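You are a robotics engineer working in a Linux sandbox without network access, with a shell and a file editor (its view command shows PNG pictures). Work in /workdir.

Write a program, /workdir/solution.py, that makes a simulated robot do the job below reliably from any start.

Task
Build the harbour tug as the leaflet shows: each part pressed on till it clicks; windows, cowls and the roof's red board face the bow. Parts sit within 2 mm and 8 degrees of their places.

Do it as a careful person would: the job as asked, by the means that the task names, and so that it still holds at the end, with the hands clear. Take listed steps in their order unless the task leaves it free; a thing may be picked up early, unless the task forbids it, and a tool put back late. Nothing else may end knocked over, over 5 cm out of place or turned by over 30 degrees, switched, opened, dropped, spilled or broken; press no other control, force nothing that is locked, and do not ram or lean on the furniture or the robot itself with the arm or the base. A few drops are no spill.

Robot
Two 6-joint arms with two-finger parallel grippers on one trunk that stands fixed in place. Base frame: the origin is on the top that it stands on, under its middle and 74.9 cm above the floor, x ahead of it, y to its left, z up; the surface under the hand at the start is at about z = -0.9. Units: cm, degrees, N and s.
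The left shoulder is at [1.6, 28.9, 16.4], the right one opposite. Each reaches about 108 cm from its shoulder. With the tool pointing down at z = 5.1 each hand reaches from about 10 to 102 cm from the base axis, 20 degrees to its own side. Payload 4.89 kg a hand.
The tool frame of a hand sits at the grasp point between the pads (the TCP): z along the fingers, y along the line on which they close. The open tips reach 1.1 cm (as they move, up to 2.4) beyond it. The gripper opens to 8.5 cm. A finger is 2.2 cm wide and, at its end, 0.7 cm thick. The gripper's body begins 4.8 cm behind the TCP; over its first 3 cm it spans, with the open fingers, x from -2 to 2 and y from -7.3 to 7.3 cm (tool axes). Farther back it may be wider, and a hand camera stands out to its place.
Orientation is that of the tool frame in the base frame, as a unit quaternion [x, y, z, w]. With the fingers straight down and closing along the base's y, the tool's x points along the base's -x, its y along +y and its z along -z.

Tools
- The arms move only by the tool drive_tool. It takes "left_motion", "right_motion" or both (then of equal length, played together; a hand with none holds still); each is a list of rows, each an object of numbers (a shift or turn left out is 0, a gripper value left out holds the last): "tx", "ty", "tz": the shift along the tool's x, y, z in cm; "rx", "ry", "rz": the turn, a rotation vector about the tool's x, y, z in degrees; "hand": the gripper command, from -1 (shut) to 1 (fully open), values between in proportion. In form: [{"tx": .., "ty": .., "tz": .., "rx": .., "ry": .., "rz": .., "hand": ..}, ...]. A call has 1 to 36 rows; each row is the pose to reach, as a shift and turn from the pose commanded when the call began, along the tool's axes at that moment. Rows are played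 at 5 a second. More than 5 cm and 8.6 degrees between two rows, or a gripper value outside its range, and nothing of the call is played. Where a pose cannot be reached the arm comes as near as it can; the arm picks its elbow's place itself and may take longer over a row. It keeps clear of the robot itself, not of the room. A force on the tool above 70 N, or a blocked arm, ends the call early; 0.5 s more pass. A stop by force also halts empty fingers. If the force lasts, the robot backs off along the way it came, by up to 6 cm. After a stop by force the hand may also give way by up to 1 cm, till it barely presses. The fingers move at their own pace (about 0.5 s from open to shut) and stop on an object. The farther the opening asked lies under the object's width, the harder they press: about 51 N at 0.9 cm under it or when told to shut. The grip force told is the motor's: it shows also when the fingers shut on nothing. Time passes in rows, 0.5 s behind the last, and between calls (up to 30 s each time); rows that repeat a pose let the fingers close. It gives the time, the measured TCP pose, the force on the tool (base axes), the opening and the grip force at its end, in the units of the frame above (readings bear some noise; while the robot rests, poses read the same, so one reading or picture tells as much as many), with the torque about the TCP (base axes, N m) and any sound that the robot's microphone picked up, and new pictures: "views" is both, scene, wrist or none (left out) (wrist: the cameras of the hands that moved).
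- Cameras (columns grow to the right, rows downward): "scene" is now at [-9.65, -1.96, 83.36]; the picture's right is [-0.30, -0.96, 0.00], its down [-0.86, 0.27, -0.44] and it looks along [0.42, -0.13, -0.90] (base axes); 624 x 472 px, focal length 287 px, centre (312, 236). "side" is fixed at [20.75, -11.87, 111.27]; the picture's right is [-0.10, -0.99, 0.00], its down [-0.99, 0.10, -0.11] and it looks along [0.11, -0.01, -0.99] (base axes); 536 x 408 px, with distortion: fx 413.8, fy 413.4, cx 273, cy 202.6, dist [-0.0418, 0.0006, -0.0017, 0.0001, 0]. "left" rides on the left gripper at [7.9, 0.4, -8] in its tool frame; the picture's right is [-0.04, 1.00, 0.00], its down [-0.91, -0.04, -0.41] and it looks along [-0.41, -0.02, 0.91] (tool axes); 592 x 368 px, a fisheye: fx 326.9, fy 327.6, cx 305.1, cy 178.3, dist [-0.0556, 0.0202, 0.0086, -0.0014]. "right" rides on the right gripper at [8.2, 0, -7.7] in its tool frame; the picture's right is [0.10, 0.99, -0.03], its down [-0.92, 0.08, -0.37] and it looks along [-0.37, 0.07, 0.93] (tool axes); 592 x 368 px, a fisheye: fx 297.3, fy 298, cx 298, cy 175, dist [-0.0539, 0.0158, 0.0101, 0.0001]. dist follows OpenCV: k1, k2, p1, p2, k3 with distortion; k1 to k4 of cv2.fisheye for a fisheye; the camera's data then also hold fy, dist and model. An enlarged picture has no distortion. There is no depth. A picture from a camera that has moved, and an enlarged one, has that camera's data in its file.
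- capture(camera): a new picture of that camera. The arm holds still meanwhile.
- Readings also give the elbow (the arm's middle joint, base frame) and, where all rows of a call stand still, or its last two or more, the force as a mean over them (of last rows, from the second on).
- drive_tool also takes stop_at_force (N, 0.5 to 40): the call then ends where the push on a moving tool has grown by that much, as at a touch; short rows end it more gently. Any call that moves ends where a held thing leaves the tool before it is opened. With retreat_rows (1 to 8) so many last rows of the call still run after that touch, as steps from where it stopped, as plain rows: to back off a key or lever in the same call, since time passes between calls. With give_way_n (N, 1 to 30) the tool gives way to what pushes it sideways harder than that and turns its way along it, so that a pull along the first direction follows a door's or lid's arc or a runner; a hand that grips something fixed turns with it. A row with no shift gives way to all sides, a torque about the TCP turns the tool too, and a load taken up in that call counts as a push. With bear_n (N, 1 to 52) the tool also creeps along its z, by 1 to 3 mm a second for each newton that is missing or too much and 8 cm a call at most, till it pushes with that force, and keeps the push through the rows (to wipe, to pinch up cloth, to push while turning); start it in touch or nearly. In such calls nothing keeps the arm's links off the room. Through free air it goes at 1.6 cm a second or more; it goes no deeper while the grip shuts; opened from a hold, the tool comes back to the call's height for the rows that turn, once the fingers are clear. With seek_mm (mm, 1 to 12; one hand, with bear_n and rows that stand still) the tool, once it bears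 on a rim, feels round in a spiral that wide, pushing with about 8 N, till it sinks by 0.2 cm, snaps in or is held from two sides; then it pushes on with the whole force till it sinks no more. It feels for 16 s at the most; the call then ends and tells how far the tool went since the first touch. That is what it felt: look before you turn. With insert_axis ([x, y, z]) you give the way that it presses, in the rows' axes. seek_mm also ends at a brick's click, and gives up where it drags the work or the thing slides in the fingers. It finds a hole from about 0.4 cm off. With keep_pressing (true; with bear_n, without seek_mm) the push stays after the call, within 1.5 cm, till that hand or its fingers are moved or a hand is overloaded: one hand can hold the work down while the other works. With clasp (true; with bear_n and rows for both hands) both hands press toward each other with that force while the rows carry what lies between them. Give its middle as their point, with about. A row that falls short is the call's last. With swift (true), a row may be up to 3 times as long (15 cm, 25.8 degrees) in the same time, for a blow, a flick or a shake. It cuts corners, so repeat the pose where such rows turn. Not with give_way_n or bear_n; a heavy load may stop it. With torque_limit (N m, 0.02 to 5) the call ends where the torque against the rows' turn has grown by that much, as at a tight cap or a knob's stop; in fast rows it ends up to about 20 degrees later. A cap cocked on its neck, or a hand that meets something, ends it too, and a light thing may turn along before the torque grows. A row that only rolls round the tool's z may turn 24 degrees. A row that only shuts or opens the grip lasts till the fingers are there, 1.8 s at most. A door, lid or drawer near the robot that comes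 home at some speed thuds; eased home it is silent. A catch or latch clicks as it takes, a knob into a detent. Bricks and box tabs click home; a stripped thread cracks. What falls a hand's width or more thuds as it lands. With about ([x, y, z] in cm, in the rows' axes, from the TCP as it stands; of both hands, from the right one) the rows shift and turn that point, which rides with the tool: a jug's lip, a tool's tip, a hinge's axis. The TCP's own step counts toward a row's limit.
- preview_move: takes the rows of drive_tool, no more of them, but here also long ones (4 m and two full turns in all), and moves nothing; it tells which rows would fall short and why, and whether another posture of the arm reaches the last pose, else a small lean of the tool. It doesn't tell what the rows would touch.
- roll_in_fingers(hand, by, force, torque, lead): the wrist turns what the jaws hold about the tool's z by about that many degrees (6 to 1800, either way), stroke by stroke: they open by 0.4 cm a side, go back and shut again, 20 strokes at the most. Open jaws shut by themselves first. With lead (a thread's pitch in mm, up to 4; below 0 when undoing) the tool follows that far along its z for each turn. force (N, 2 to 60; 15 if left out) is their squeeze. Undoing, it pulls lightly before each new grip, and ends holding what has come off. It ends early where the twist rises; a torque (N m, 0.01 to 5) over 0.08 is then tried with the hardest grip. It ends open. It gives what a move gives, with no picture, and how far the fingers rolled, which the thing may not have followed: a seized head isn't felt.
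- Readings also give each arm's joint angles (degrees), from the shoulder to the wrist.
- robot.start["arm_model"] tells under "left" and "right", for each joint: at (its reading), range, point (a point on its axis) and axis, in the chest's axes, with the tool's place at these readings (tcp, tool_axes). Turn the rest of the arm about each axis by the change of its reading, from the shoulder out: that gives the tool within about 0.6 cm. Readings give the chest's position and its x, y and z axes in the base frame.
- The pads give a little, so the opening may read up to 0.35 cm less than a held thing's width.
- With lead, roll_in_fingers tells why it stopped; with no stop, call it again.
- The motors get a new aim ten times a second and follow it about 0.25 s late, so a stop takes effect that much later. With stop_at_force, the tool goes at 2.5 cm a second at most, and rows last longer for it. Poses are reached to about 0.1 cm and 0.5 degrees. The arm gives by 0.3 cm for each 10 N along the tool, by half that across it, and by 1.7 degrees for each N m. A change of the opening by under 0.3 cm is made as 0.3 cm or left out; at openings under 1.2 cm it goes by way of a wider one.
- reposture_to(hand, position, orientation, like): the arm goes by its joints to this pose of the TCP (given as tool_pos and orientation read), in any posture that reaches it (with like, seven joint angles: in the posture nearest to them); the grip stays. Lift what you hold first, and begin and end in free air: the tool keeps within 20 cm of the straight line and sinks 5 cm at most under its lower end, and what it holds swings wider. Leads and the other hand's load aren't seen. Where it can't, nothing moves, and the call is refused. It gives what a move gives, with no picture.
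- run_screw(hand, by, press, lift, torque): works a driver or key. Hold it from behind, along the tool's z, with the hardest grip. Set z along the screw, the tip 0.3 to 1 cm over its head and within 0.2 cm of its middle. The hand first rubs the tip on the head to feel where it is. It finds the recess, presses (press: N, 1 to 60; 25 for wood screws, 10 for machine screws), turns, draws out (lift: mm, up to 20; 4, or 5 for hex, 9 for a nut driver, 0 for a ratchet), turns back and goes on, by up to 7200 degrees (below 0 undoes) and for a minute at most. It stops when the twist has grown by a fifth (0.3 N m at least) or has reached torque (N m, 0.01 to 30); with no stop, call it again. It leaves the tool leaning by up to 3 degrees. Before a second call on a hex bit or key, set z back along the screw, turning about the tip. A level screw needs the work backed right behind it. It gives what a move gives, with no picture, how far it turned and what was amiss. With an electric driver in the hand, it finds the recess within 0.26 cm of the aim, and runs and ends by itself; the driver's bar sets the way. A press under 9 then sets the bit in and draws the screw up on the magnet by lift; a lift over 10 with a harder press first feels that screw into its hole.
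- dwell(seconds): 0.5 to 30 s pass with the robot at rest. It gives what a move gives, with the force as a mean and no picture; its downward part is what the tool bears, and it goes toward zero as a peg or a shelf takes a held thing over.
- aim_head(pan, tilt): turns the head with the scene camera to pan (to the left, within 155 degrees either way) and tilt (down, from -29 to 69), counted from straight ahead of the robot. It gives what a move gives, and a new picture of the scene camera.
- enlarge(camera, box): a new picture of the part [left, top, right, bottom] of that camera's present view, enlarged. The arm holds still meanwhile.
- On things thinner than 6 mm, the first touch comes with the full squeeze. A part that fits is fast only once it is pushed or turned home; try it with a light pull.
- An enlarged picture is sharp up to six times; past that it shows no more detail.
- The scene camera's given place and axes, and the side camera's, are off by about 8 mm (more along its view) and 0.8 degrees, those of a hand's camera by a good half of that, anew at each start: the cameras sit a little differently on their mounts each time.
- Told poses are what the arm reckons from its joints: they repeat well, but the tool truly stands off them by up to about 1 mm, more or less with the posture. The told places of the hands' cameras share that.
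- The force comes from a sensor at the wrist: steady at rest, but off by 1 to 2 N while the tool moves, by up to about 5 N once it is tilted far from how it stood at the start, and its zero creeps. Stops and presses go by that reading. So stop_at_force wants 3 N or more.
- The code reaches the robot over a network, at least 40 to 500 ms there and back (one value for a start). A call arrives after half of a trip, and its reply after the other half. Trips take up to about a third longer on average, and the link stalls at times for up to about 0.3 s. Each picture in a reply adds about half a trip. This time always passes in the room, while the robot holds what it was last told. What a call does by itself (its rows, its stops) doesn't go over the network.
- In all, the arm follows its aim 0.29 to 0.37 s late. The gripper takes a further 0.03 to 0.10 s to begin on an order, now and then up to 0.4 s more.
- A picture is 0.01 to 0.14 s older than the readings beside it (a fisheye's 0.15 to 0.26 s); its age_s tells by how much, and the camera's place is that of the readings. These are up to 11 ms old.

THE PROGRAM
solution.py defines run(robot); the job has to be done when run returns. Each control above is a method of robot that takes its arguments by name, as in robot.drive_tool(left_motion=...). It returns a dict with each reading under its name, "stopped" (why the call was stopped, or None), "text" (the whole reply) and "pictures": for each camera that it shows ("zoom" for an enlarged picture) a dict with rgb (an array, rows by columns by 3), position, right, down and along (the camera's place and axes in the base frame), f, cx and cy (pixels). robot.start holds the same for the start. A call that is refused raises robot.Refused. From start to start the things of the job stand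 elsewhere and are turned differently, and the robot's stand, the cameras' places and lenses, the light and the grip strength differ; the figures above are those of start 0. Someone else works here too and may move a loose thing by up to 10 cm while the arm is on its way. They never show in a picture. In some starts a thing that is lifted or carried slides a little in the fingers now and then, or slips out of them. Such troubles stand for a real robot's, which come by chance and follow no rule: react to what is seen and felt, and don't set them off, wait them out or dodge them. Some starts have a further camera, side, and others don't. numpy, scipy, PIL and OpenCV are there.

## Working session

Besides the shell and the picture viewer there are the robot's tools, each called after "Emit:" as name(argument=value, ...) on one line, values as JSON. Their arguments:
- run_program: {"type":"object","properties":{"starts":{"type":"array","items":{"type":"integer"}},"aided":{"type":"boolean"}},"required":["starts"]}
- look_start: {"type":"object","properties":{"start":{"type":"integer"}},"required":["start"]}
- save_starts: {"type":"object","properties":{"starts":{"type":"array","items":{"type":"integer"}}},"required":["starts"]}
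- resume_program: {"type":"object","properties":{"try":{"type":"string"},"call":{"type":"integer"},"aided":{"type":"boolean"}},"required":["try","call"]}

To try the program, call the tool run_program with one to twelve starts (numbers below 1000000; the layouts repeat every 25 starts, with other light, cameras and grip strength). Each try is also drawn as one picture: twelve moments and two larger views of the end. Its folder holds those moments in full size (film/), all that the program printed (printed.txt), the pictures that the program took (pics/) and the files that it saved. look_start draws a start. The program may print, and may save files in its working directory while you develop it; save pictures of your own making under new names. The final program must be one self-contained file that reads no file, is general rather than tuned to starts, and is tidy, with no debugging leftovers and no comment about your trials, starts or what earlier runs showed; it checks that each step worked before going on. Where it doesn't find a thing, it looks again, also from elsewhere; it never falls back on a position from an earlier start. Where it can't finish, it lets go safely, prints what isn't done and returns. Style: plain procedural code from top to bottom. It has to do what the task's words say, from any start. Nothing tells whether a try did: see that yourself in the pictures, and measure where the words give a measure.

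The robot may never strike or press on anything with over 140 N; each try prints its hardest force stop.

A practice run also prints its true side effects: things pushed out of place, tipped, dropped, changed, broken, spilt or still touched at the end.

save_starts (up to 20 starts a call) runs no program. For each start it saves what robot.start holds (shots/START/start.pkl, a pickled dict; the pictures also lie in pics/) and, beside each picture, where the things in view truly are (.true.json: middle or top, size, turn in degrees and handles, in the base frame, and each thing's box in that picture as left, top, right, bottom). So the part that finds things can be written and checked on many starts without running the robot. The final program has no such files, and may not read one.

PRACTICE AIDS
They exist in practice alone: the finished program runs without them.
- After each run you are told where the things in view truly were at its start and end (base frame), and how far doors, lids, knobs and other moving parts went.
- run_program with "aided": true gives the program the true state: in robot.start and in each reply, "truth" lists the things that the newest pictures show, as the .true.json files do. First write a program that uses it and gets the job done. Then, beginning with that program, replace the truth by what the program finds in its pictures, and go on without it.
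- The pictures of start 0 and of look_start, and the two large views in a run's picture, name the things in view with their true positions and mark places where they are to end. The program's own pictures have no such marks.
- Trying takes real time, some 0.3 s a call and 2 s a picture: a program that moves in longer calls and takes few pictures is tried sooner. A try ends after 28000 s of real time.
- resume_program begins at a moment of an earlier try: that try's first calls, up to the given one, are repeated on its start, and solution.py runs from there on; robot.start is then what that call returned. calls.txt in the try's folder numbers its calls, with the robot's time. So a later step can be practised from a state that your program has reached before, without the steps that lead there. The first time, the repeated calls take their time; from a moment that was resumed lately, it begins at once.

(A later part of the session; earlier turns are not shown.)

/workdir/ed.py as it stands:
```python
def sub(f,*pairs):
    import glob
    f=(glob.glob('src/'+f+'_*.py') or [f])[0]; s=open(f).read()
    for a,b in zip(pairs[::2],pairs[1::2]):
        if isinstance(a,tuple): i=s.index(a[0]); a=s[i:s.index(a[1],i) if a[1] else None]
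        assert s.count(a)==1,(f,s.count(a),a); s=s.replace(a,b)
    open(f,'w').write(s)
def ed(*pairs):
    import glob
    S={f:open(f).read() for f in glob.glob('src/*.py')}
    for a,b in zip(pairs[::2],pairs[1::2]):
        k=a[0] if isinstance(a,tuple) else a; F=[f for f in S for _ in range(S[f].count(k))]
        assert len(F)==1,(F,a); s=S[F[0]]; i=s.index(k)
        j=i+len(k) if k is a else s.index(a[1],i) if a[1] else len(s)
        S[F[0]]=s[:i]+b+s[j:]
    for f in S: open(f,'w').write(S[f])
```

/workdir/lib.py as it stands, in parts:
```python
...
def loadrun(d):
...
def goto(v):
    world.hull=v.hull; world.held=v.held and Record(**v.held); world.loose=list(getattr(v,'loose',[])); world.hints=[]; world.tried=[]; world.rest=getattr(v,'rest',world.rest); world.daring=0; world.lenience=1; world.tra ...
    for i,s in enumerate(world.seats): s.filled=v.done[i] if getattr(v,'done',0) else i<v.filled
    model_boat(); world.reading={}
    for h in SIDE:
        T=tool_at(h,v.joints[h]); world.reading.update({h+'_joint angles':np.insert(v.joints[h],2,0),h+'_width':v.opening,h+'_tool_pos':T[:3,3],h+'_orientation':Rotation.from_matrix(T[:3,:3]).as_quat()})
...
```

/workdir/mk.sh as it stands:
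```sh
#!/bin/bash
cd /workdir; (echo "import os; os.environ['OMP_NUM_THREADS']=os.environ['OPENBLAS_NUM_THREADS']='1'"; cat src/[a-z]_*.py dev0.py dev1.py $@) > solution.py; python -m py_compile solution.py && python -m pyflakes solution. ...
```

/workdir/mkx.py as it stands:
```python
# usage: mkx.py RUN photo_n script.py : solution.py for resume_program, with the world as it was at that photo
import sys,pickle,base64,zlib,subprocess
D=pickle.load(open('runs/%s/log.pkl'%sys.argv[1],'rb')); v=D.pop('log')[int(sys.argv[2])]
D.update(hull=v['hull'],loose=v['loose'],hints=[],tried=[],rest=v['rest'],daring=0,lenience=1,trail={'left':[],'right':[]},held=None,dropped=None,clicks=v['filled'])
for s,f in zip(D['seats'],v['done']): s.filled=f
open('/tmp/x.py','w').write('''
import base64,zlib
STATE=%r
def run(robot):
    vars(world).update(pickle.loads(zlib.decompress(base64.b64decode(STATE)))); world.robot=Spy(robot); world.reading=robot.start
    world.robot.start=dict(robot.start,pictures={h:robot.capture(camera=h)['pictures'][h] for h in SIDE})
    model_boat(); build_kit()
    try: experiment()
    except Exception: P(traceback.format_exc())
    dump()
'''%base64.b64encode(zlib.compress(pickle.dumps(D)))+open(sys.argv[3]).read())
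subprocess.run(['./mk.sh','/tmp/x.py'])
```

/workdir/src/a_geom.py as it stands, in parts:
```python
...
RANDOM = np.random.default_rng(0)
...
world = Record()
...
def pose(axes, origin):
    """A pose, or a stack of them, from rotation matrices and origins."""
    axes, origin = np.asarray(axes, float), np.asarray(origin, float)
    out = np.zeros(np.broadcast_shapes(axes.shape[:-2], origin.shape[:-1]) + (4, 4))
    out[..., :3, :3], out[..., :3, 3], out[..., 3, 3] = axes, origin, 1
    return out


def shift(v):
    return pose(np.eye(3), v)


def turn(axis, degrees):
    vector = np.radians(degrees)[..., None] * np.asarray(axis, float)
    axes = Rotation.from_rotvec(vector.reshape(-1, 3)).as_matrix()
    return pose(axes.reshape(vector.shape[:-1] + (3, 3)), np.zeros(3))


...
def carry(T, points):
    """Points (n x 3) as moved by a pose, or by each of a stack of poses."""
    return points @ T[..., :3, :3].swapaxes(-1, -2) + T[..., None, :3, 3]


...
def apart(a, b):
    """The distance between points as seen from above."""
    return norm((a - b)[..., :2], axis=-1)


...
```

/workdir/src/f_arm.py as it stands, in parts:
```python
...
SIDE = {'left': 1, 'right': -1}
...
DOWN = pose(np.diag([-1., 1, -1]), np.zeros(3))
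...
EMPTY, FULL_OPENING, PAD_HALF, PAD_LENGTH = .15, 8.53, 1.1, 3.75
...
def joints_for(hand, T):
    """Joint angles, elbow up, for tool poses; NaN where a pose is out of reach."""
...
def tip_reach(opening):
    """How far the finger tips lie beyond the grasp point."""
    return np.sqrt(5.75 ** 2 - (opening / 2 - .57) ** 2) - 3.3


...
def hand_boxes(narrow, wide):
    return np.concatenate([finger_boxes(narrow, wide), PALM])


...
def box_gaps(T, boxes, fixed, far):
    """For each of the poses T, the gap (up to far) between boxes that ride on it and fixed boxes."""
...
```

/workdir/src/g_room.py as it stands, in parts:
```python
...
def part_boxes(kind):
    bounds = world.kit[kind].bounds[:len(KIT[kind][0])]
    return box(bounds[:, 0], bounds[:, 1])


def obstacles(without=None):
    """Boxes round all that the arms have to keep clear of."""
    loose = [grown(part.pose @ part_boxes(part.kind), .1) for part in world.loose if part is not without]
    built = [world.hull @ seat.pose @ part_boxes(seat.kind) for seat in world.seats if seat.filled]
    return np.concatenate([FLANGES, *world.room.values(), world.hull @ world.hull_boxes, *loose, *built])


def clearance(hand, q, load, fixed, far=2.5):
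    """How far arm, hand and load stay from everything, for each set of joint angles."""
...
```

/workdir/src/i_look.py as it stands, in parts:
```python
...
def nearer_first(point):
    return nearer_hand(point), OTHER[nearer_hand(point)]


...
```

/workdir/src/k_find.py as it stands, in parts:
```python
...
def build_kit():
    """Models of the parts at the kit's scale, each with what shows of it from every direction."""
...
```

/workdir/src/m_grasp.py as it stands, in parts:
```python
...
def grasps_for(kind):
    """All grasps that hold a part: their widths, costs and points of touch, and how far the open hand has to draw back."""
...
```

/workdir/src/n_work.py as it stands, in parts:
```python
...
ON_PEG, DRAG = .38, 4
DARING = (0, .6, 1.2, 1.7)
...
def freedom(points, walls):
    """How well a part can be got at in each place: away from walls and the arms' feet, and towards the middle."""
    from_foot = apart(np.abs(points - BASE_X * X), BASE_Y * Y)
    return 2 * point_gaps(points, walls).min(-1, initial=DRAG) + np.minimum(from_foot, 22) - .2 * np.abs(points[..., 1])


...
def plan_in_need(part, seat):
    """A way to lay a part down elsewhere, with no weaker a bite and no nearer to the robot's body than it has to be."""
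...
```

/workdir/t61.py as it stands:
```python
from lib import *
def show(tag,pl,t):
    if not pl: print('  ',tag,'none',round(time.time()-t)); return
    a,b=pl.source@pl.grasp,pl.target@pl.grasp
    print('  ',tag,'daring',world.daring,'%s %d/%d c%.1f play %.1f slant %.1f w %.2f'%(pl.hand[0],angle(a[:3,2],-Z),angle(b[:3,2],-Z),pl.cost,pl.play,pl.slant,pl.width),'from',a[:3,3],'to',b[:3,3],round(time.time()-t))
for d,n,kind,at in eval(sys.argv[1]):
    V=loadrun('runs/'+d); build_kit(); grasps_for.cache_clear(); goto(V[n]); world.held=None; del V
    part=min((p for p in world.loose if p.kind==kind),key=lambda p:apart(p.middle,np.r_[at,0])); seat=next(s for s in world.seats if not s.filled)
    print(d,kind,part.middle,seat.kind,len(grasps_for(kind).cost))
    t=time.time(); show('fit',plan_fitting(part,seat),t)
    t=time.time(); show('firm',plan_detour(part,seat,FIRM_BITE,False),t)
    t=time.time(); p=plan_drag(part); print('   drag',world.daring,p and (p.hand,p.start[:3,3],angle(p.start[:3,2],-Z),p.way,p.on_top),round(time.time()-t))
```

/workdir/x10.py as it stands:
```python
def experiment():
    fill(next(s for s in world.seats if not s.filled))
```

```bash
cd /workdir && export OMP_NUM_THREADS=1 && cat > t62.py <<'EOF'
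from lib import *
exec(open('t61.py').read().split('for d,n')[0])
for d,n,kind,at in eval(sys.argv[1]):
    V=loadrun('runs/'+d); build_kit(); grasps_for.cache_clear(); goto(V[n]); world.held=None; del V
    part=min((p for p in world.loose if p.kind==kind),key=lambda p:apart(p.middle,np.r_[at,0])); seat=next(s for s in world.seats if not s.filled)
    print(d,kind,part.middle,part.pose[:3,2])
    t=time.time(); show('need',plan_in_need(part,seat),t)
EOF
time python t62.py "[('043_start171',138,'green light',(14,40))]"; python mkx.py 043_start176 70 x10.py; cat src/c_kit.py
```

```text
043_start171 green light [ 14.177 -39.119  -0.381] [-0.997 -0.065  0.051]
   need daring 0.6 r 55/53 c6.4 play 1.8 slant 0.8 w 1.25 from [ 16.208 -38.227   1.436] to [ 24.284 -20.658   2.507] 67
def round_socket(r):
    return turned('hole', [(r, -.012), (r, .05)])


def square_socket(hx, hy):
    return block('hole', hx, hy, -.012, .05)


def side_light(colour):
    return turned(colour, [(.66, 0), (.66, 1.83)]) + turned('brass', [(.69, 1.83), (.69, 1.98), (.19, 2.33)])


PEG, CHAMFER = .59, .125
DECK_HEIGHT, BOARD_HEIGHT = 4.1, .9
HULL_PEGS = (pair(round_peg(.34, -16.33, 1.86, 0)) + round_peg(.34, 15.81, 0, 0)
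             + square_peg(.98, 1.96, -12.41, 0, 0) + square_peg(.88, 1.76, -8, 0, 0)
             + pair(square_peg(.88, .35, -2.33, 4.41, 0)) + square_peg(6.37, 2.06, 2.08, 0, 0)
             + square_peg(.54, 1.28, 12.27, 0, 0))
PLINTH = block('brown', 20.3, 7.62, -DECK_HEIGHT, -2.93, .09) + block('water', 19.76, 7.05, -2.93, -2.58, .09)
RAIL = np.array([(-18.28, 0), (-18, 1.67), (-17, 3.32), (-16, 4.18), (-15, 4.69), (-13.5, 5.11), (-12, 5.34),
                 (-8, 5.57), (0, 5.67), (4, 5.57), (7, 5.34), (10, 4.83), (12, 4.28), (14, 3.5), (16, 2.44),
                 (17.5, 1.31), (18.25, .55), (18.38, 0)])
RAIL_HEIGHT, RAIL_WIDTH = .61, .34

# Per kind of part: its solids, the marks that are painted on them, and in how many ways it fits its
# peg (0 for a round part).
KIT = {
    'bollard': (turned('black', [(.66, 0), (.66, 1.77)]) + turned('black', [(.78, 1.77), (.78, 2.1), (.48, 2.25)]),
                round_socket(.38), 0),
    'life raft': (block('slate', 1.26, .73, 0, .86) + turned('white', [(.71, -1.36), (.71, 1.36)], 'x', (0, 0, 1.55)),
                  pair(turned('red', [(.73, .61), (.73, .77)], 'x', (0, 0, 1.55)), (-1, 1, 1))
                  + square_socket(.93, .42), 2),
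    'windlass': (block('red', .98, 1.7, 0, .92) + cheeks('red', [(.92, .92), (.66, 2.2), (.35, 2.42)], 1.32, 1.7)
                 + turned('black', [(.54, -1.32), (.54, 1.32)], 'y', (0, 0, 1.71)),
                 square_socket(.59, 1.32), 2),
    'hatch': (block('slate', 1.55, 2.53, 0, 1.27) + square_peg(.39, 1.27, 0, 0, 1.27),
              pair(block('black', .11, 2.37, 1, 1.31, 1.27), (-1, 1, 1)) + square_socket(1.04, 2.02), 2),
    'winch': (block('green', 1.36, 2.24, 0, .95) + cheeks('green', [(1.28, .95), (1, 2.73), (.63, 3.02)], 1.86, 2.24)
              + turned('rope', [(.8, -1.86), (.8, 1.86)], 'y', (0, 0, 1.98)),
              square_socket(.94, 1.82), 2),
    'lifeboat': (block('brown', .75, 1.64, 0, .73) + block('orange', .02, 2.91, 1.6, 1.94)
                 + mirrored('orange', [(0, 2.32, 2.25), (0, 2.95, 1.94), (.74, 2.06, 1.94), (1.06, .78, 1.94),
                                       (0, 2.79, 1.15), (.69, 1.96, 1.15), (1, .75, 1.15), (0, 2.18, .73)]),
                 square_socket(.43, 1.33), 2),
    'deckhouse': (block('white', 7.34, 2.73, 0, 2.74) + pair(block('white', 1.26, 1.1, 2.36, 2.74, 4.31, 3.79))
                  + square_peg(1.57, 1.57, 4.51, 0, 2.74) + round_peg(.88, -1.18, 0, 2.74)
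                  + pair(square_peg(.35, .35, -5.69, 1.76, 2.74)) + pair(round_peg(.34, 4.31, 4.02, 2.74)),
                  pair(block('brown', .5, .02, .02, 2.17, .34, 2.73)) + square_socket(6.43, 2.12), 1),
    'cowl': (block('white', .62, .62, 0, 1.35) + turned('white', [(.47, 1.35), (.47, 2.7)])
             + turned('white', [(.25, -.6), (.56, -.31), (.63, .2), (.72, .58)], 'x', (0, 0, 3.04)),
             turned('red', [(.63, .55), (.63, .63)], 'x', (0, 0, 3.04)) + square_socket(.41, .41), 1),
    'red light': (side_light('scarlet'), round_socket(.39), 0),
    'green light': (side_light('lime'), round_socket(.39), 0),
    'wheelhouse': (block('teak', 2.14, 2.14, 0, 2.74) + square_peg(1.57, 1.57, 0, 0, 2.74),
                   pair(block('glass', .5, .02, 1.21, 2.27, 1.37, 2.14) + block('glass', .5, .02, 1.21, 2.27, 0, 2.14)
                        + block('glass', .02, .5, 1.21, 2.27, 2.14, 1.24))
                   + block('glass', .02, .5, 1.21, 2.27, 2.14) + square_socket(1.63, 1.63), 1),
    'smokestack': (turned('yellow', [(1.46, 0), (1.46, 3.91)]) + round_peg(.78, 0, 0, 3.91),
                   turned('red', [(1.48, 2.55), (1.48, 3.32)]) + round_socket(.95), 0),
    'roof': (block('white', 2.54, 2.54, 0, 1.08) + square_peg(.34, .34, -1.47, 0, 1.08) + round_peg(.34, 1.47, 0, 1.08),
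             block('red', .24, 2.25, .03, 1.1, 2.32) + square_socket(1.63, 1.63), 1),
    'crown': (turned('black', [(1.57, 0), (1.57, 1.26)]), turned('black', [(1.09, 1), (1.09, 1.28)]) + round_socket(.85), 0),
    'beacon': (turned('slate', [(.7, 0), (.7, 1.27)]) + turned('amber', [(.61, 1.27), (.6, 1.87), (.38, 2.25)]),
               round_socket(.41), 0),
    'mast': (block('yellow', .62, .62, 0, 1.53) + turned('yellow', [(.35, 1.53), (.18, 7.61)], sides=12)
             + turned('yellow', [(.3, 2), (.3, 3.6)], sides=12)
             + turned('brass', [(.24, 7.61), (.24, 8.05), (.17, 8.13)], sides=12)
             + turned('yellow', [(.12, -1.76), (.12, 1.76)], 'y', (0, 0, 5.66), 12),
             square_socket(.41, .41), 2),
}

# The leaflet's steps: each part, what it stands on, and its place there.
LEAFLET = [
    [('bollard', 'hull', (-16.33, 1.86, 0)), ('bollard', 'hull', (-16.33, -1.86, 0)), ('bollard', 'hull', (15.81, 0, 0))],
    [('life raft', 'hull', (-2.33, 4.41, 0)), ('life raft', 'hull', (-2.33, -4.41, 0))],
    [('windlass', 'hull', (12.27, 0, 0)), ('hatch', 'hull', (-12.41, 0, 0))],
    [('winch', 'hull', (-8, 0, 0)), ('lifeboat', 'hatch', (0, 0, 1.27))],
    [('deckhouse', 'hull', (2.08, 0, 0))],
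    [('cowl', 'deckhouse', (-5.69, 1.76, 2.74)), ('cowl', 'deckhouse', (-5.69, -1.76, 2.74))],
    [('red light', 'deckhouse', (4.31, 4.02, 2.74)), ('green light', 'deckhouse', (4.31, -4.02, 2.74))],
    [('wheelhouse', 'deckhouse', (4.51, 0, 2.74)), ('smokestack', 'deckhouse', (-1.18, 0, 2.74))],
    [('roof', 'wheelhouse', (0, 0, 2.74)), ('crown', 'smokestack', (0, 0, 3.91))],
    [('mast', 'roof', (-1.47, 0, 1.08)), ('beacon', 'roof', (1.47, 0, 1.08))],
]


# ---------------------------------------------------------------- models

real	1m9.952s
user	1m9.547s
sys	0m0.392s
```

Emit:
resume_program(try="043_start176", call=298)

```text
start 176: the program ran to its end; ended at 649 s after 8 calls; force stops 0; side effects: none; picture: runs/048_start176/film.png
truly, at the start (base frame, cm): deckhouse middle [43.4, 3.4, 1.9], turned 93.0 degrees; towing winch middle [44.9, 33.6, 1.8], turned 170.0 degrees; engine hatch middle [40.1, -8.0, 1.2], turned 19.0 degrees; lifeboat middle [55.7, 34.8, 0.5], turned 158.0 degrees; anchor windlass middle [22.1, -39.7, 0.3], turned 80.0 degrees; wheelhouse middle [25.3, -20.9, 1.9], turned -117.0 degrees; wheelhouse roof middle [32.0, -47.2, 0.3], turned -52.0 degrees; signal mast middle [39.6, 37.5, 0.8], turned 32.0 degrees; roof beacon middle [23.7, -32.1, 1.0], turned -57.0 degrees; smokestack middle [22.1, 34.0, 1.8], turned -85.0 degrees; smokestack crown middle [50.4, 51.2, 0.1], turned 98.0 degrees; bollard middle [17.1, 46.2, 0.1], turned 51.0 degrees; bollard middle [47.7, 29.4, 1.0], turned 26.0 degrees; bollard middle [42.2, -28.7, 1.0], turned -126.0 degrees; life raft middle [40.8, 21.7, 1.0], turned -62.0 degrees; life raft middle [29.7, -38.6, 0.1], turned -58.0 degrees
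truly, at the end (base frame, cm): deckhouse middle [43.4, 3.4, 1.9], turned 93.0 degrees; towing winch middle [44.9, 33.6, 1.8], turned 170.0 degrees; engine hatch middle [40.1, -8.0, 1.2], turned 19.0 degrees; lifeboat middle [55.7, 34.8, 0.5], turned 158.0 degrees; anchor windlass middle [18.8, -45.7, 0.3], turned 85.0 degrees; wheelhouse middle [25.3, -20.8, 1.9], turned -117.0 degrees; wheelhouse roof middle [32.0, -47.2, 0.3], turned -52.0 degrees; signal mast middle [39.6, 37.6, 0.8], turned 32.0 degrees; roof beacon middle [23.9, -32.0, 1.0], turned 17.0 degrees; smokestack middle [22.3, 34.0, 1.8], turned 0.0 degrees; smokestack crown middle [50.4, 51.2, 0.1], turned 98.0 degrees; bollard middle [27.2, 21.4, 5.5], turned 156.0 degrees; bollard middle [30.8, 21.3, 5.5], turned 168.0 degrees; bollard middle [27.3, -10.1, 5.5], turned -14.0 degrees; life raft middle [32.6, 7.4, 5.5], turned 87.0 degrees; life raft middle [23.9, 7.8, 5.5], turned -93.0 degrees
```

```bash
cd /workdir && tail -30 runs/048_start176/out.txt; tail -30 runs/048_start176/printed.txt
```

```text
         ~~~~~~~~~~^^
  File "solution.py", line 2512, in experiment
    fill(next(s for s in world.seats if not s.filled))
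    ~~~~^^^^^^^^^^^^^^^^^^^^^^^^^^^^^^^^^^^^^^^^^^^^^^
  File "solution.py", line 2453, in wrapped
    try: r=f(*a,**k)
           ~^^^^^^^^
  File "solution.py", line 2315, in fill
    relay(part, seat)
    ~~~~~^^^^^^^^^^^^
  File "solution.py", line 2453, in wrapped
    try: r=f(*a,**k)
           ~^^^^^^^^
  File "solution.py", line 2279, in relay
    if not plan and drag_clear(part):
                    ~~~~~~~~~~^^^^^^
  File "solution.py", line 2453, in wrapped
    try: r=f(*a,**k)
           ~^^^^^^^^
  File "solution.py", line 2248, in drag_clear
    plan = world.drags < 7 and plan_drag(part)
                               ~~~~~~~~~^^^^^^
  File "solution.py", line 2457, in wrapped
    if after: after(r,*a,**k)
              ~~~~~^^^^^^^^^^
  File "solution.py", line 2499, in <lambda>
    wrap('plan_drag',None,lambda p,part:P('!! TROUBLE PLAN drag',part.kind,part.middle,world.daring,p and (p[0],p[1][:3,3],round(angle(p[1][:3,2],-Z)),p[2])))
                                                                                                           ~^^^
TypeError: 'types.SimpleNamespace' object is not subscriptable
```

```bash
cd /workdir && sed -i 's/p and (p\[0\],p\[1\]\[:3,3\],round(angle(p\[1\]\[:3,2\],-Z)),p\[2\])/p and (p.hand,p.start[:3,3],round(angle(p.start[:3,2],-Z)),p.way,p.on_top)/' dev1.py && python mkx.py 043_start176 70 x10.py
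```

```text
(no output)
```

Emit:
resume_program(try="043_start176", call=298)

```text
start 176: the program ran to its end; ended at 1110 s after 173 calls; force stops 0; side effects: none; picture: runs/049_start176/film.png
truly, at the start (base frame, cm): deckhouse middle [43.4, 3.4, 1.9], turned 93.0 degrees; towing winch middle [44.9, 33.6, 1.8], turned 170.0 degrees; engine hatch middle [40.1, -8.0, 1.2], turned 19.0 degrees; lifeboat middle [55.7, 34.8, 0.5], turned 158.0 degrees; anchor windlass middle [22.1, -39.7, 0.3], turned 80.0 degrees; wheelhouse middle [25.3, -20.9, 1.9], turned -117.0 degrees; wheelhouse roof middle [32.0, -47.2, 0.3], turned -52.0 degrees; signal mast middle [39.6, 37.5, 0.8], turned 32.0 degrees; roof beacon middle [23.7, -32.1, 1.0], turned -57.0 degrees; smokestack middle [22.1, 34.0, 1.8], turned -85.0 degrees; smokestack crown middle [50.4, 51.2, 0.1], turned 98.0 degrees; bollard middle [17.1, 46.2, 0.1], turned 51.0 degrees; bollard middle [47.7, 29.4, 1.0], turned 26.0 degrees; bollard middle [42.2, -28.7, 1.0], turned -126.0 degrees; life raft middle [40.8, 21.7, 1.0], turned -62.0 degrees; life raft middle [29.7, -38.6, 0.1], turned -58.0 degrees
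truly, at the end (base frame, cm): deckhouse middle [43.4, 3.4, 1.9], turned 93.0 degrees; towing winch middle [44.9, 33.6, 1.8], turned 170.0 degrees; engine hatch middle [40.1, -8.0, 1.2], turned 19.0 degrees; lifeboat middle [55.7, 34.8, 0.5], turned 158.0 degrees; anchor windlass middle [27.5, -6.7, 5.6], turned 87.0 degrees; wheelhouse middle [25.3, -20.8, 1.9], turned -117.0 degrees; wheelhouse roof middle [32.0, -47.2, 0.3], turned -52.0 degrees; signal mast middle [39.6, 37.6, 0.8], turned 32.0 degrees; roof beacon middle [23.9, -32.0, 1.0], turned 17.0 degrees; smokestack middle [22.3, 34.0, 1.8], turned 0.0 degrees; smokestack crown middle [50.4, 51.2, 0.1], turned 98.0 degrees; bollard middle [27.2, 21.4, 5.5], turned 156.0 degrees; bollard middle [30.8, 21.3, 5.5], turned 168.0 degrees; bollard middle [27.3, -10.1, 5.5], turned -14.0 degrees; life raft middle [32.6, 7.4, 5.5], turned 87.0 degrees; life raft middle [23.9, 7.8, 5.5], turned -93.0 degrees
```

```bash
cd /workdir && cut -c1-220 runs/049_start176/out.txt | head -90
```

```text
=====SEAT 5 windlass call 0 cpu 2
 #2 645.7 travel<look<inspect r 7 [23.93, -38.77, 9.1] F [-0.2, 2.2, -0.8] w 8.52
photo 0 look<inspect<locate right [ 18.81 -45.65   0.27] [ 19.15 -36.97  18.32] [  6. -22. 149. 108. 120. -16.] cpu 2
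 #5 649.4 travel<look<inspect r 13 [25.77, -40.03, 8.74] F [0.7, 0.1, -0.3] w 8.52
photo 1 look<inspect<locate right [ 18.81 -45.65   0.27] [ 30.86 -45.37  16.27] [ -9.  -8. 138.  96. 110. -98.] cpu 2
INSPECT windlass [ 18.81 -45.65   0.27] -> [('windlass', array([ 18.85, -45.67,   0.33]), np.float64(0.81), 0.76)]
PLAN fit none windlass [ 18.85 -45.67   0.33] [ 0.97  0.   -0.23]
PLAN detour none windlass [ 18.85 -45.67   0.33] [ 0.97  0.   -0.23]
!! TROUBLE PLAN drag windlass [ 18.85 -45.67   0.33] 0 ('right', array([ 18.85, -41.83,   2.16]), 50, array([ 1.4 , -5.22,  0.  ]), np.False_)
 #7 664.1 travel<drag_clear<relay r 1 [25.77, -40.03, 8.73] F [1.1, 0.5, -0.7] w 0.0
 #9 667.1 travel<travel<drag_clear r 11 [18.84, -41.83, 4.26] F [0.8, 1.5, -0.9] w 0.0
 #10 670.8 approach<drag_clear<relay r 15 [18.8, -41.9, 2.1] F [0.3, 1.5, -0.9] w 0.0
 #11 675.6 slide<drag_clear<relay r 23 [20.03, -46.31, 2.19] F [0.2, 1.8, -1.1] w 0.0 stopped in row 21 (right hand): FORCE
 #12 677.1 slide<drag_clear<relay r 4 [19.81, -45.78, 4.12] F [0.7, 1.3, -1.1] w 0.0
 #14 679.1 travel<travel<look r 6 [26.93, -42.65, 8.27] F [0.2, 1.6, -0.4] w 0.0
 #15 680.5 travel<look<inspect r 1 [26.93, -42.65, 8.26] F [0.5, 2.0, -0.3] w 8.52
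 #16 681.6 travel<travel<look r 2 [26.85, -42.69, 8.25] F [0.2, 1.7, -0.5] w 8.52
photo 2 look<inspect<locate right [ 19.68 -48.76   0.33] [ 24.14 -41.27  18.33] [ -5. -11. 144. 108. 120. -27.] cpu 15
 #18 683.6 travel<look<inspect r 5 [29.56, -43.6, 5.63] F [1.1, 0.7, -0.9] w 8.52
photo 3 look<inspect<locate right [ 19.68 -48.76   0.33] [ 30.39 -42.55  16.08] [ -8.  10. 132.  96. 119. -26.] cpu 16
INSPECT windlass [ 19.68 -48.76   0.33] -> [('windlass', array([ 19.08, -48.96,   0.28]), np.float64(0.83), 0.72)]
PLAN fit none windlass [ 19.08 -48.96   0.28] [ 0.98 -0.   -0.22]
PLAN detour none windlass [ 19.08 -48.96   0.28] [ 0.98 -0.   -0.22]
!! TROUBLE PLAN drag windlass [ 19.08 -48.96   0.28] 0 ('right', array([ 19.37, -44.86,   1.87]), 60, array([ 1.4 , -5.22,  0.  ]), np.False_)
 #20 698.4 travel<drag_clear<relay r 1 [29.53, -43.6, 5.63] F [0.8, 1.2, -0.8] w 0.0
 #22 700.4 travel<travel<drag_clear r 6 [19.37, -44.87, 3.92] F [0.3, 1.0, -0.6] w 0.0
 #23 704.0 approach<drag_clear<relay r 15 [19.38, -44.81, 1.86] F [0.7, 1.7, -0.9] w 0.0
 #24 709.3 slide<drag_clear<relay r 23 [20.79, -50.05, 1.85] F [0.7, 1.5, -0.7] w 0.0
 #25 710.8 slide<drag_clear<relay r 4 [20.63, -49.55, 3.86] F [1.0, 0.8, -1.2] w 0.0
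 #27 713.0 travel<travel<look r 7 [27.13, -45.92, 8.22] F [0.2, 1.0, -0.8] w 0.0
 #28 714.5 travel<look<inspect r 1 [27.14, -45.92, 8.21] F [0.3, 1.4, -0.9] w 8.49
 #29 715.6 travel<travel<look r 2 [27.09, -46.04, 8.21] F [0.1, 1.3, -0.4] w 8.49
photo 4 look<inspect<locate right [ 19.91 -52.05   0.28] [ 24.37 -44.65  18.3 ] [-12. -12. 145. 112. 123. -34.] cpu 29
 #31 718.0 travel<look<inspect r 7 [27.88, -44.56, 5.9] F [0.8, 1.2, -0.4] w 8.49
photo 5 look<inspect<locate right [ 19.91 -52.05   0.28] [ 30.4 -45.7  16.1] [ -6.   5. 138. 102. 124. -56.] cpu 29
INSPECT windlass [ 19.91 -52.05   0.28] -> [('windlass', array([ 19.28, -52.61,   0.26]), np.float64(0.79), 0.73)]
PLAN fit none windlass [ 19.28 -52.61   0.26] [-0.98 -0.   -0.22]
PLAN detour none windlass [ 19.28 -52.61   0.26] [-0.98 -0.   -0.22]
!! TROUBLE PLAN drag windlass [ 19.28 -52.61   0.26] 0 ('right', array([ 20.24, -51.66,   3.61]), 50, array([2.83, 2.83, 0.  ]), np.True_)
 #33 733.7 travel<drag_clear<relay r 1 [27.87, -44.56, 5.89] F [1.2, 1.6, -0.1] w 0.0
 #35 738.9 travel<travel<drag_clear r 22 [20.26, -51.65, 5.58] F [0.4, 1.8, -1.0] w 0.0
 #36 742.7 approach<drag_clear<relay r 16 [20.34, -51.7, 3.33] F [0.8, 1.3, -0.1] w 0.0 stopped in row 16 (right hand): FORCE
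 #37 746.8 slide<drag_clear<relay r 17 [23.13, -48.89, 2.24] F [0.5, 1.3, -0.3] w 0.0
 #38 748.4 slide<drag_clear<relay r 5 [22.8, -49.23, 5.62] F [0.9, 1.0, -0.3] w 0.0
 #39 751.0 travel<travel<look r 9 [27.16, -46.13, 10.37] F [-0.2, 0.7, -0.3] w 0.0
 #40 752.5 travel<look<inspect r 1 [27.16, -46.13, 10.36] F [-0.5, 0.9, -0.5] w 8.52
 #41 753.6 travel<travel<look r 2 [27.16, -46.13, 10.36] F [-0.4, 1.0, -0.3] w 8.52
photo 6 look<inspect<locate right [ 21.54 -50.35   0.26] [ 21.88 -41.86  18.41] [-17. -25. 149. 116. 118. -11.] cpu 44
 #43 757.0 travel<look<inspect r 12 [29.54, -42.8, 5.84] F [0.4, 1.3, -0.7] w 8.52
photo 7 look<inspect<locate right [ 21.54 -50.35   0.26] [ 32.05 -43.96  16.01] [ -3.   7. 135. 100. 122. -54.] cpu 44
INSPECT windlass [ 21.54 -50.35   0.26] -> []
 #45 762.9 travel<look<scan r 19 [25.1, -45.19, 28.86] F [0.5, 1.2, 0.1] w 8.52
photo 8 look<scan<locate right [ 21.54 -50.35   0.26] [ 22.11 -49.42  38.05] [-30. -46. 127.  81. 106. -90.] cpu 45
SCAN [ 21.54 -50.35   0.26] [('roof', 32, -47, 91), ('windl', 19, -53, 62)] HINTS [('winch', 11, -53, 26), ('winch', 8, -53, 20)]
 #48 767.5 travel<look<inspect r 12 [23.56, -45.96, 9.71] F [0.3, 1.0, 0.2] w 8.52
photo 9 look<inspect<locate right [ 19.36 -52.6    0.3 ] [ 21.66 -48.45  19.76] [-20. -34. 154. 114. 118. -78.] cpu 47
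 #51 770.9 travel<look<inspect r 12 [24.0, -43.46, 7.12] F [0.4, 1.6, -0.2] w 8.52
photo 10 look<inspect<locate right [ 19.36 -52.6    0.3 ] [ 32.31 -44.74  13.42] [  -1.   -4.  144.  103.  127. -115.] cpu 47
INSPECT windlass [ 19.36 -52.6    0.3 ] -> [('windlass', array([ 19.31, -52.62,   0.26]), np.float64(0.78), 0.8)]
PLAN fit none windlass [ 19.31 -52.62   0.26] [-0.97 -0.   -0.23]
PLAN detour none windlass [ 19.31 -52.62   0.26] [-0.97 -0.   -0.23]
!! TROUBLE PLAN drag windlass [ 19.31 -52.62   0.26] 0 ('right', array([ 20.26, -51.66,   3.62]), 50, array([3.86, 1.04, 0.  ]), np.True_)
 #53 786.4 travel<drag_clear<relay r 1 [23.99, -43.46, 7.12] F [0.4, 1.3, -0.1] w 0.0
 #55 791.5 travel<travel<drag_clear r 22 [20.95, -50.81, 5.74] F [0.8, 1.5, -0.7] w 0.0
 #56 793.4 travel<travel<drag_clear r 6 [20.19, -51.63, 5.65] F [0.9, 1.2, -0.7] w 0.0
 #57 797.0 approach<drag_clear<relay r 16 [20.29, -51.68, 3.36] F [0.5, 1.3, 0.2] w 0.0 stopped in row 15 (right hand): FORCE
 #58 801.1 slide<drag_clear<relay r 17 [24.18, -50.62, 2.36] F [-0.3, 1.9, -0.8] w 0.0
 #59 802.8 slide<drag_clear<relay r 5 [23.71, -50.81, 5.53] F [0.9, 1.5, -1.3] w 0.0
 #60 806.5 travel<travel<look r 15 [29.55, -45.69, 8.21] F [0.4, 0.8, -0.8] w 0.0
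 #61 808.0 travel<look<inspect r 1 [29.55, -45.7, 8.2] F [0.5, 0.9, -0.8] w 8.52
 #62 809.1 travel<travel<look r 2 [29.64, -45.66, 8.2] F [0.4, 1.3, -0.6] w 8.52
photo 11 look<inspect<locate right [ 22.4  -51.79   0.26] [ 26.93 -44.17  18.27] [-10.  -7. 142. 112. 122. -31.] cpu 61
 #64 811.1 travel<look<inspect r 5 [27.48, -43.29, 7.52] F [-0.5, 2.1, -0.6] w 8.52
photo 12 look<inspect<locate right [ 22.4  -51.79   0.26] [ 22.64 -39.61  16.15] [  4.  -8. 149. 120. 132. -14.] cpu 61
INSPECT windlass [ 22.4  -51.79   0.26] -> [('windlass', array([ 19.72, -52.65,   0.27]), np.float64(0.82), 0.73)]
PLAN fit none windlass [ 19.72 -52.65   0.27] [ 0.97  0.   -0.23]
PLAN detour none windlass [ 19.72 -52.65   0.27] [ 0.97  0.   -0.23]
!! TROUBLE PLAN drag windlass [ 19.72 -52.65   0.27] 0 ('right', array([ 20.54, -51.84,   3.87]), 50, array([3.86, 1.04, 0.  ]), np.True_)
 #66 826.7 travel<drag_clear<relay r 1 [27.49, -43.29, 7.52] F [-0.3, 2.3, -0.8] w 0.0
 #67 832.0 travel<travel<drag_clear r 23 [20.78, -51.68, 5.9] F [0.7, 1.2, -0.6] w 0.0
 #68 833.1 travel<travel<drag_clear r 2 [20.51, -51.81, 5.87] F [0.4, 2.3, -1.0] w 0.0
 #69 836.6 approach<drag_clear<relay r 16 [20.53, -51.84, 3.68] F [0.1, 1.8, 0.5] w 0.0 stopped in row 14 (right hand): FORCE
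 #70 840.6 slide<drag_clear<relay r 17 [24.44, -50.81, 2.54] F [-0.1, 1.2, -0.8] w 0.0
 #71 842.3 slide<drag_clear<relay r 5 [23.95, -50.96, 5.87] F [0.6, 1.3, -1.0] w 0.0
 #72 848.4 travel<travel<look r 27 [29.4, -46.48, 7.81] F [0.1, 1.3, -0.5] w 0.0
 #73 849.9 travel<travel<look r 4 [30.04, -45.71, 8.13] F [0.2, 1.3, -0.4] w 0.0
 #74 851.4 travel<look<inspect r 1 [30.03, -45.71, 8.12] F [0.7, 1.4, -0.4] w 8.49
 #75 852.5 travel<travel<look r 2 [30.02, -45.71, 8.23] F [-0.2, 1.4, -0.7] w 8.49
photo 13 look<inspect<locate right [ 22.82 -51.82   0.27] [ 27.28 -44.31  18.31] [-10.  -7. 141. 112. 122. -32.] cpu 76
 #77 854.9 travel<look<inspect r 7 [30.83, -44.41, 5.94] F [1.1, 1.2, -0.4] w 8.49
```

```bash
cd /workdir && cut -c1-220 runs/049_start176/out.txt | tail -n +91 | grep -v '^ #\|^photo' | head -50
```

```text
INSPECT windlass [ 22.82 -51.82   0.27] -> []
SCAN [ 22.82 -51.82   0.27] [('roof', 32, -47, 91), ('windl', 20, -53, 58)] HINTS [('winch', 11, -53, 26), ('winch', 8, -53, 20), ('winch', 9, -53, 37), ('winch', 6, -53, 33), ('winch', 11, -53, 34)]
INSPECT windlass [ 19.82 -52.67   0.28] -> [('windlass', array([ 19.86, -52.66,   0.34]), np.float64(0.82), 0.77)]
PLAN fit none windlass [ 19.86 -52.66   0.34] [ 0.97  0.   -0.23]
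PLAN detour none windlass [ 19.86 -52.66   0.34] [ 0.97  0.   -0.23]
!! TROUBLE PLAN drag windlass [ 19.86 -52.66   0.34] 0 ('right', array([ 20.67, -51.85,   3.93]), 50, array([3.86, 1.04, 0.  ]), np.True_)
INSPECT windlass [ 22.95 -51.83   0.34] -> []
SCAN [ 22.95 -51.83   0.34] [('roof', 32, -47, 91), ('windl', 20, -53, 63)] HINTS [('winch', 11, -53, 26), ('winch', 8, -53, 20), ('winch', 9, -53, 37), ('winch', 6, -53, 33), ('winch', 9, -53, 41), ('roof', 28, -35, 30)
INSPECT windlass [ 19.84 -53.03   0.22] -> [('windlass', array([ 19.87, -52.99,   0.3 ]), np.float64(0.79), 0.75)]
PLAN fit none windlass [ 19.87 -52.99   0.3 ] [ 0.98  0.   -0.21]
PLAN detour none windlass [ 19.87 -52.99   0.3 ] [ 0.98  0.   -0.21]
!! TROUBLE PLAN drag windlass [ 19.87 -52.99   0.3 ] 0 ('right', array([ 20.68, -52.18,   3.88]), 50, array([2.83, 2.83, 0.  ]), np.True_)
INSPECT windlass [ 22.13 -50.73   0.3 ] -> []
SCAN [ 22.13 -50.73   0.3 ] [('roof', 32, -47, 91), ('windl', 20, -53, 60)] HINTS [('winch', 8, -53, 20), ('winch', 9, -53, 37), ('winch', 6, -53, 33), ('winch', 9, -53, 41), ('roof', 28, -35, 30), ('winch', 7, -53, 27),
INSPECT windlass [ 19.86 -53.01   0.29] -> [('windlass', array([ 19.86, -53.01,   0.28]), np.float64(0.76), 0.75)]
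PLAN fit none windlass [ 19.86 -53.01   0.28] [ 0.98  0.   -0.21]
PLAN detour none windlass [ 19.86 -53.01   0.28] [ 0.98  0.   -0.21]
PLAN detour none windlass [ 19.86 -53.01   0.28] [ 0.98  0.   -0.21]
PLAN detour none windlass [ 19.86 -53.01   0.28] [ 0.98  0.   -0.21]
PLAN detour none windlass [ 19.86 -53.01   0.28] [ 0.98  0.   -0.21]
PLAN detour none windlass [ 19.86 -53.01   0.28] [ 0.98  0.   -0.21]
PLAN detour none windlass [ 19.86 -53.01   0.28] [ 0.98  0.   -0.21]
PLAN detour none windlass [ 19.86 -53.01   0.28] [ 0.98  0.   -0.21]
PLAN detour none windlass [ 19.86 -53.01   0.28] [ 0.98  0.   -0.21]
PLAN detour none windlass [ 19.86 -53.01   0.28] [ 0.98  0.   -0.21]
PLAN detour none windlass [ 19.86 -53.01   0.28] [ 0.98  0.   -0.21]
PLAN detour none windlass [ 19.86 -53.01   0.28] [ 0.98  0.   -0.21]
PLAN detour none windlass [ 19.86 -53.01   0.28] [ 0.98  0.   -0.21]
PLAN detour none windlass [ 19.86 -53.01   0.28] [ 0.98  0.   -0.21]
PLAN detour none windlass [ 19.86 -53.01   0.28] [ 0.98  0.   -0.21]
PLAN detour windlass [ 19.86 -53.01   0.28] up [ 0.98  0.   -0.21] l 49/49 c6.4 play 1.8 slant 0.8 w 3.33 from [ 20.66 -51.56   1.92] to [ 42.96 -19.88   3.98]
   fit take_hold part sup 0.87 d [-0.02 -0.02  0.06] r [ 0.8 -0.1 -0.3]
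INSPECT windlass [ 42.64 -21.51   1.34] -> [('windlass', array([ 42.66, -22.36,   1.17]), np.float64(0.82), 0.69)]
PLAN fit windlass [ 42.66 -22.36   1.17] up [ 0.98  0.   -0.2 ] r 41/59 c2.0 play 1.2 slant 0.0 w 3.33 from [ 43.03 -20.57   2.99] to [27.61 -4.55  6.93]
   fit take_hold part sup 0.82 d [-0.01  0.01  0.01] r [-0.8  0.1  0.3]
   fit check_grip part sup 0.59 d [-0.07  0.01  0.06] r [ 0.2 -0.4  0.3]
   fit check_grip part sup 0.64 d [-0.17  0.    0.18] r [ 0.  -0.9  0.2]
   fit sight_boat boat sup 0.86 d [ 0.03 -0.03 -0.02] r [ 0.  -0.   0.1]
GOAL [27.64 -4.63  6.95]
TOUCH 0.23 [0.02 0.03] [27.64 -4.63]
PRESSGOAL [27.5  -6.7   8.95]
   fit sight_boat boat sup 0.85 d [0.   0.06 0.03] r [-0. -0.  0.]
```

```bash
cd /workdir && cat > /tmp/e.py <<'EOF'
from ed import ed
ed(('def freedom(points, walls):','def drag_clear'),'''def freedom(points, stances, fixed):
    """For each point, the share of the stances in which the half-open hands can get there."""
    T = np.concatenate(shift(points)[:, None] @ stances)
    gaps = np.array([clearance(hand, joints_for(hand, T), hand_boxes(3, 3), fixed, .2) for hand in SIDE])
    return (gaps > 0).reshape(2, len(points), -1).mean((0, 2))


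def plan_drag(part):
    """How the shut finger tips can take a part to a freer place nearby: from behind it, or flat on top of it."""
    skin, fixed = carry(part.pose, world.kit[part.kind].skin), obstacles(part)
    low, top = np.r_[part.middle[:2], skin[:, 2].min() + .3], skin[apart(skin, part.middle) < 1.2, 2].max()
    veers, leans, rolls = np.transpose(list(product(range(0, 360, 30), (0, 20, 35, 50, 62), range(0, 360, 45))))
    stances = turn(Z, veers) @ turn(Y, leans) @ turn(Z, rolls) @ DOWN
    stances = stances @ shift(np.sign(stances[:, 2, :3].round(2)) * (PAD_HALF, .78, 0) - tip_reach(0) * Z)
    bearings = turn(Z, np.arange(0, 360, 20))[:, :3, 0]
    gains = sum(np.sqrt(freedom(low + length * bearings, stances, fixed)) for length in (DRAG, 2 * DRAG)) / 2
    gains -= np.sqrt(freedom(low[None], stances, fixed))
    for length in (DRAG / 2, DRAG):
        gains *= box_gaps(shift(length * bearings + .3 * Z) @ part.pose, part_boxes(part.kind), fixed, .1) > -.1
    choices = product(np.flatnonzero(gains > 0), range(len(stances)), (0, 2, 3, 4))
    i, j, steps = np.array([(i, j, steps) for i, j, steps in choices if steps or not leans[j]], int).reshape(-1, 3).T
    run_ups, on_top = .7 * steps[:, None] * bearings[i], steps[:, None] == 0
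    rears = low + ((skin - low) @ bearings.T).min(0)[i, None] * bearings[i]
    T, ways = shift(np.where(on_top, (*low[:2], top), rears - run_ups)) @ stances[j], run_ups + DRAG * bearings[i]
    merit = 20 * gains[i] - .2 * steps - leans[j] / 60 - on_top[:, 0] + .5 * RANDOM.random(len(T))
    for world.daring, hand in product(DARING, nearer_first(part.middle)):
        k = np.arange(len(T))
        for share, height in product((0, .5, 1), (0, 2)):
            q = joints_for(hand, shift(share * ways[k] + (height + .5 * on_top[k]) * Z) @ T[k])
            k = k[clearance(hand, q, hand_boxes(0, 0), fixed if share else obstacles(), .2) > .05]
            if not len(k):
                break
        else:
            best = k[merit[k].argmax()]
            return Record(hand=hand, start=T[best], way=ways[best], on_top=on_top[best, 0])
    return None


''')
EOF
PYTHONPATH=. python /tmp/e.py; sed -i "s/^    t=time.time(); show('f/    #&/" t61.py; export OMP_NUM_THREADS=1 && time python t61.py "[('043_start176',70,'windlass',(18,-45)),('043_start171',138,'green light',(14,40)),('043_start172',103,'cowl',(6.4,29.9)),('041_start164',141,'cowl',(20,0))]" 2>&1 | tail -30; python -c "import scipy,numpy;print(scipy.__version__,numpy.__version__)"
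```

```text
043_start176 windlass [ 18.815 -45.653   0.269] windlass 173426
   drag 0 ('right', array([ 18.129, -48.232,   2.276]), np.float64(50.00000000009616), array([2.7  , 4.677, 0.   ]), np.False_) 1
043_start171 green light [ 14.177 -39.119  -0.381] green light 67368
   drag 1.7 None 2
043_start172 cowl [ 6.447 29.899  0.215] cowl 90500
   drag 0 ('left', array([ 2.692, 29.847,  2.071]), np.float64(50.000000000096165), array([ 5.074, -1.847,  0.   ]), np.False_) 1
041_start164 cowl [20.255 17.021  0.051] cowl 92716
   drag 0 ('left', array([20.255, 17.021,  3.303]), np.float64(0.00011459665254114654), array([-2.   , -3.464,  0.   ]), np.True_) 2
1.16.1 2.3.5
real	0m18.327s
user	0m17.593s
sys	0m0.680s
```

```bash
cd /workdir && python - <<'EOF'
from lib import *
print(joints_for('left',np.zeros((0,4,4))).shape)
EOF
python mkx.py 043_start176 70 x10.py
```

```text
(0, 6)
```

Emit:
resume_program(try="043_start176", call=298)

```text
start 176: the program ran to its end; ended at 776 s after 61 calls; force stops 0; side effects: none; picture: runs/050_start176/film.png
truly, at the start (base frame, cm): deckhouse middle [43.4, 3.4, 1.9], turned 93.0 degrees; towing winch middle [44.9, 33.6, 1.8], turned 170.0 degrees; engine hatch middle [40.1, -8.0, 1.2], turned 19.0 degrees; lifeboat middle [55.7, 34.8, 0.5], turned 158.0 degrees; anchor windlass middle [22.1, -39.7, 0.3], turned 80.0 degrees; wheelhouse middle [25.3, -20.9, 1.9], turned -117.0 degrees; wheelhouse roof middle [32.0, -47.2, 0.3], turned -52.0 degrees; signal mast middle [39.6, 37.5, 0.8], turned 32.0 degrees; roof beacon middle [23.7, -32.1, 1.0], turned -57.0 degrees; smokestack middle [22.1, 34.0, 1.8], turned -85.0 degrees; smokestack crown middle [50.4, 51.2, 0.1], turned 98.0 degrees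; bollard middle [17.1, 46.2, 0.1], turned 51.0 degrees; bollard middle [47.7, 29.4, 1.0], turned 26.0 degrees; bollard middle [42.2, -28.7, 1.0], turned -126.0 degrees; life raft middle [40.8, 21.7, 1.0], turned -62.0 degrees; life raft middle [29.7, -38.6, 0.1], turned -58.0 degrees
truly, at the end (base frame, cm): deckhouse middle [43.4, 3.4, 1.9], turned 93.0 degrees; towing winch middle [44.9, 33.6, 1.8], turned 170.0 degrees; engine hatch middle [40.1, -8.0, 1.2], turned 19.0 degrees; lifeboat middle [55.7, 34.8, 0.5], turned 158.0 degrees; anchor windlass middle [27.5, -6.7, 5.6], turned -93.0 degrees; wheelhouse middle [25.3, -20.9, 1.9], turned -117.0 degrees; wheelhouse roof middle [32.0, -47.2, 0.3], turned -52.0 degrees; signal mast middle [39.6, 37.6, 0.8], turned 32.0 degrees; roof beacon middle [23.9, -32.0, 1.0], turned 17.0 degrees; smokestack middle [22.3, 34.0, 1.8], turned 0.0 degrees; smokestack crown middle [50.4, 51.2, 0.1], turned 98.0 degrees; bollard middle [27.2, 21.4, 5.5], turned 156.0 degrees; bollard middle [30.8, 21.2, 5.5], turned 168.0 degrees; bollard middle [27.3, -10.1, 5.5], turned -14.0 degrees; life raft middle [32.6, 7.4, 5.5], turned 87.0 degrees; life raft middle [23.9, 7.8, 5.5], turned -93.0 degrees
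```

```bash
cd /workdir && cut -c1-200 runs/050_start176/out.txt | grep -v '^ #\|^photo' | uniq | head -40; python mkx.py 043_start172 103 x10.py
```

```text
=====SEAT 5 windlass call 0 cpu 2
INSPECT windlass [ 18.81 -45.65   0.27] -> [('windlass', array([ 18.84, -45.67,   0.31]), np.float64(0.81), 0.77)]
PLAN fit none windlass [ 18.84 -45.67   0.31] [ 0.97  0.   -0.23]
PLAN detour none windlass [ 18.84 -45.67   0.31] [ 0.97  0.   -0.23]
!! TROUBLE PLAN drag windlass [ 18.84 -45.67   0.31] 0 ('right', array([ 18.16, -48.25,   2.32]), 50, array([2.7 , 4.68, 0.  ]), np.False_)
INSPECT windlass [ 20.44 -42.9    0.31] -> [('windlass', array([ 19.81, -41.82,   0.26]), np.float64(0.88), 0.75)]
PLAN fit none windlass [ 19.81 -41.82   0.26] [-0.97  0.   -0.23]
PLAN detour windlass [ 19.81 -41.82   0.26] up [-0.97  0.   -0.23] r 53/37v c7.9 play 0.6 slant 0.0 w 2.37 from [ 22.49 -41.22   2.27] to [ 36.06 -31.09   4.83]
   fit take_hold part sup 0.74 d [-0.   -0.03  0.03] r [ 0.7 -0.1  0.5]
INSPECT windlass [ 36.05 -33.14   2.12] -> [('windlass', array([ 36.14, -33.09,   2.  ]), np.float64(0.86), 0.8)]
PLAN fit windlass [ 36.14 -33.09   2.  ] up [-0.  1.  0.] r 44/45v c1.8 play 1.2 slant 0.0 w 1.92 from [ 37.56 -33.07   4.64] to [30.12 -6.84  6.94]
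   fit take_hold part sup 0.88 d [-0.01 -0.02 -0.02] r [-0.4  0.3 -0. ]
   fit check_grip part sup 0.82 d [-0.03  0.03  0.07] r [-0.1 -0.4 -0.4]
   fit check_grip part sup 0.70 d [-0.07  0.03  0.1 ] r [-0.7 -0.6 -0.7]
   fit sight_boat boat sup 0.83 d [-0.03 -0.    0.02] r [-0.   0.  -0.1]
GOAL [30.1  -6.85  6.96]
TOUCH 0.12 [ 0.03 -0.  ] [30.1  -6.85]
PRESSGOAL [27.5  -6.7   8.95]
   fit sight_boat boat sup 0.84 d [0.04 0.04 0.03] r [-0. -0.  0.]
```

Emit:
resume_program(try="043_start172", call=489)

```text
start 172: the program ran to its end; ended at 1248 s after 62 calls; force stops 0; side effects: none; picture: runs/051_start172/film.png
truly, at the start (base frame, cm): deckhouse middle [43.2, -12.7, 2.1], turned 84.0 degrees; towing winch middle [51.9, 28.4, 1.6], turned 76.0 degrees; engine hatch middle [42.1, -24.4, 1.4], turned -63.0 degrees; lifeboat middle [45.1, 2.1, 1.6], turned 25.0 degrees; anchor windlass middle [19.9, -43.3, 0.5], turned 2.0 degrees; wheelhouse middle [52.1, -40.7, 1.7], turned 116.0 degrees; wheelhouse roof middle [20.4, -50.1, 1.0], turned -74.0 degrees; signal mast middle [35.0, 28.6, 0.9], turned -9.0 degrees; roof beacon middle [48.2, -32.1, 1.1], turned 154.0 degrees; smokestack middle [26.6, 28.4, 1.9], turned 129.0 degrees; smokestack crown middle [48.2, 36.7, 0.2], turned -105.0 degrees; bollard middle [17.7, 20.8, 0.3], turned 167.0 degrees; bollard middle [34.3, 12.2, 1.2], turned 157.0 degrees; bollard middle [29.4, -57.0, 0.3], turned 140.0 degrees; life raft middle [31.6, 17.2, 1.2], turned -129.0 degrees; life raft middle [23.8, -38.0, 1.2], turned -78.0 degrees
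truly, at the end (base frame, cm): deckhouse middle [30.1, -12.8, 6.0], turned -90.0 degrees; towing winch middle [30.1, -3.2, 5.8], turned -90.0 degrees; engine hatch middle [30.0, 1.0, 5.3], turned -90.0 degrees; lifeboat middle [30.0, 1.0, 6.7], turned -90.0 degrees; anchor windlass middle [30.1, -22.5, 5.6], turned 90.0 degrees; wheelhouse middle [52.2, -40.7, 1.7], turned 115.0 degrees; wheelhouse roof middle [20.3, -50.1, 1.0], turned -74.0 degrees; signal mast middle [35.1, 28.6, 0.9], turned -9.0 degrees; roof beacon middle [48.2, -32.1, 1.1], turned 154.0 degrees; smokestack middle [26.6, 28.4, 1.9], turned 129.0 degrees; smokestack crown middle [48.2, 36.7, 0.2], turned -105.0 degrees; bollard middle [31.8, 4.7, 5.5], turned -174.0 degrees; bollard middle [30.1, -25.9, 5.5], turned -12.0 degrees; bollard middle [28.3, 4.7, 5.5], turned -37.0 degrees; life raft middle [34.3, -8.6, 5.5], turned 90.0 degrees; life raft middle [25.9, -8.7, 5.5], turned -90.0 degrees
```

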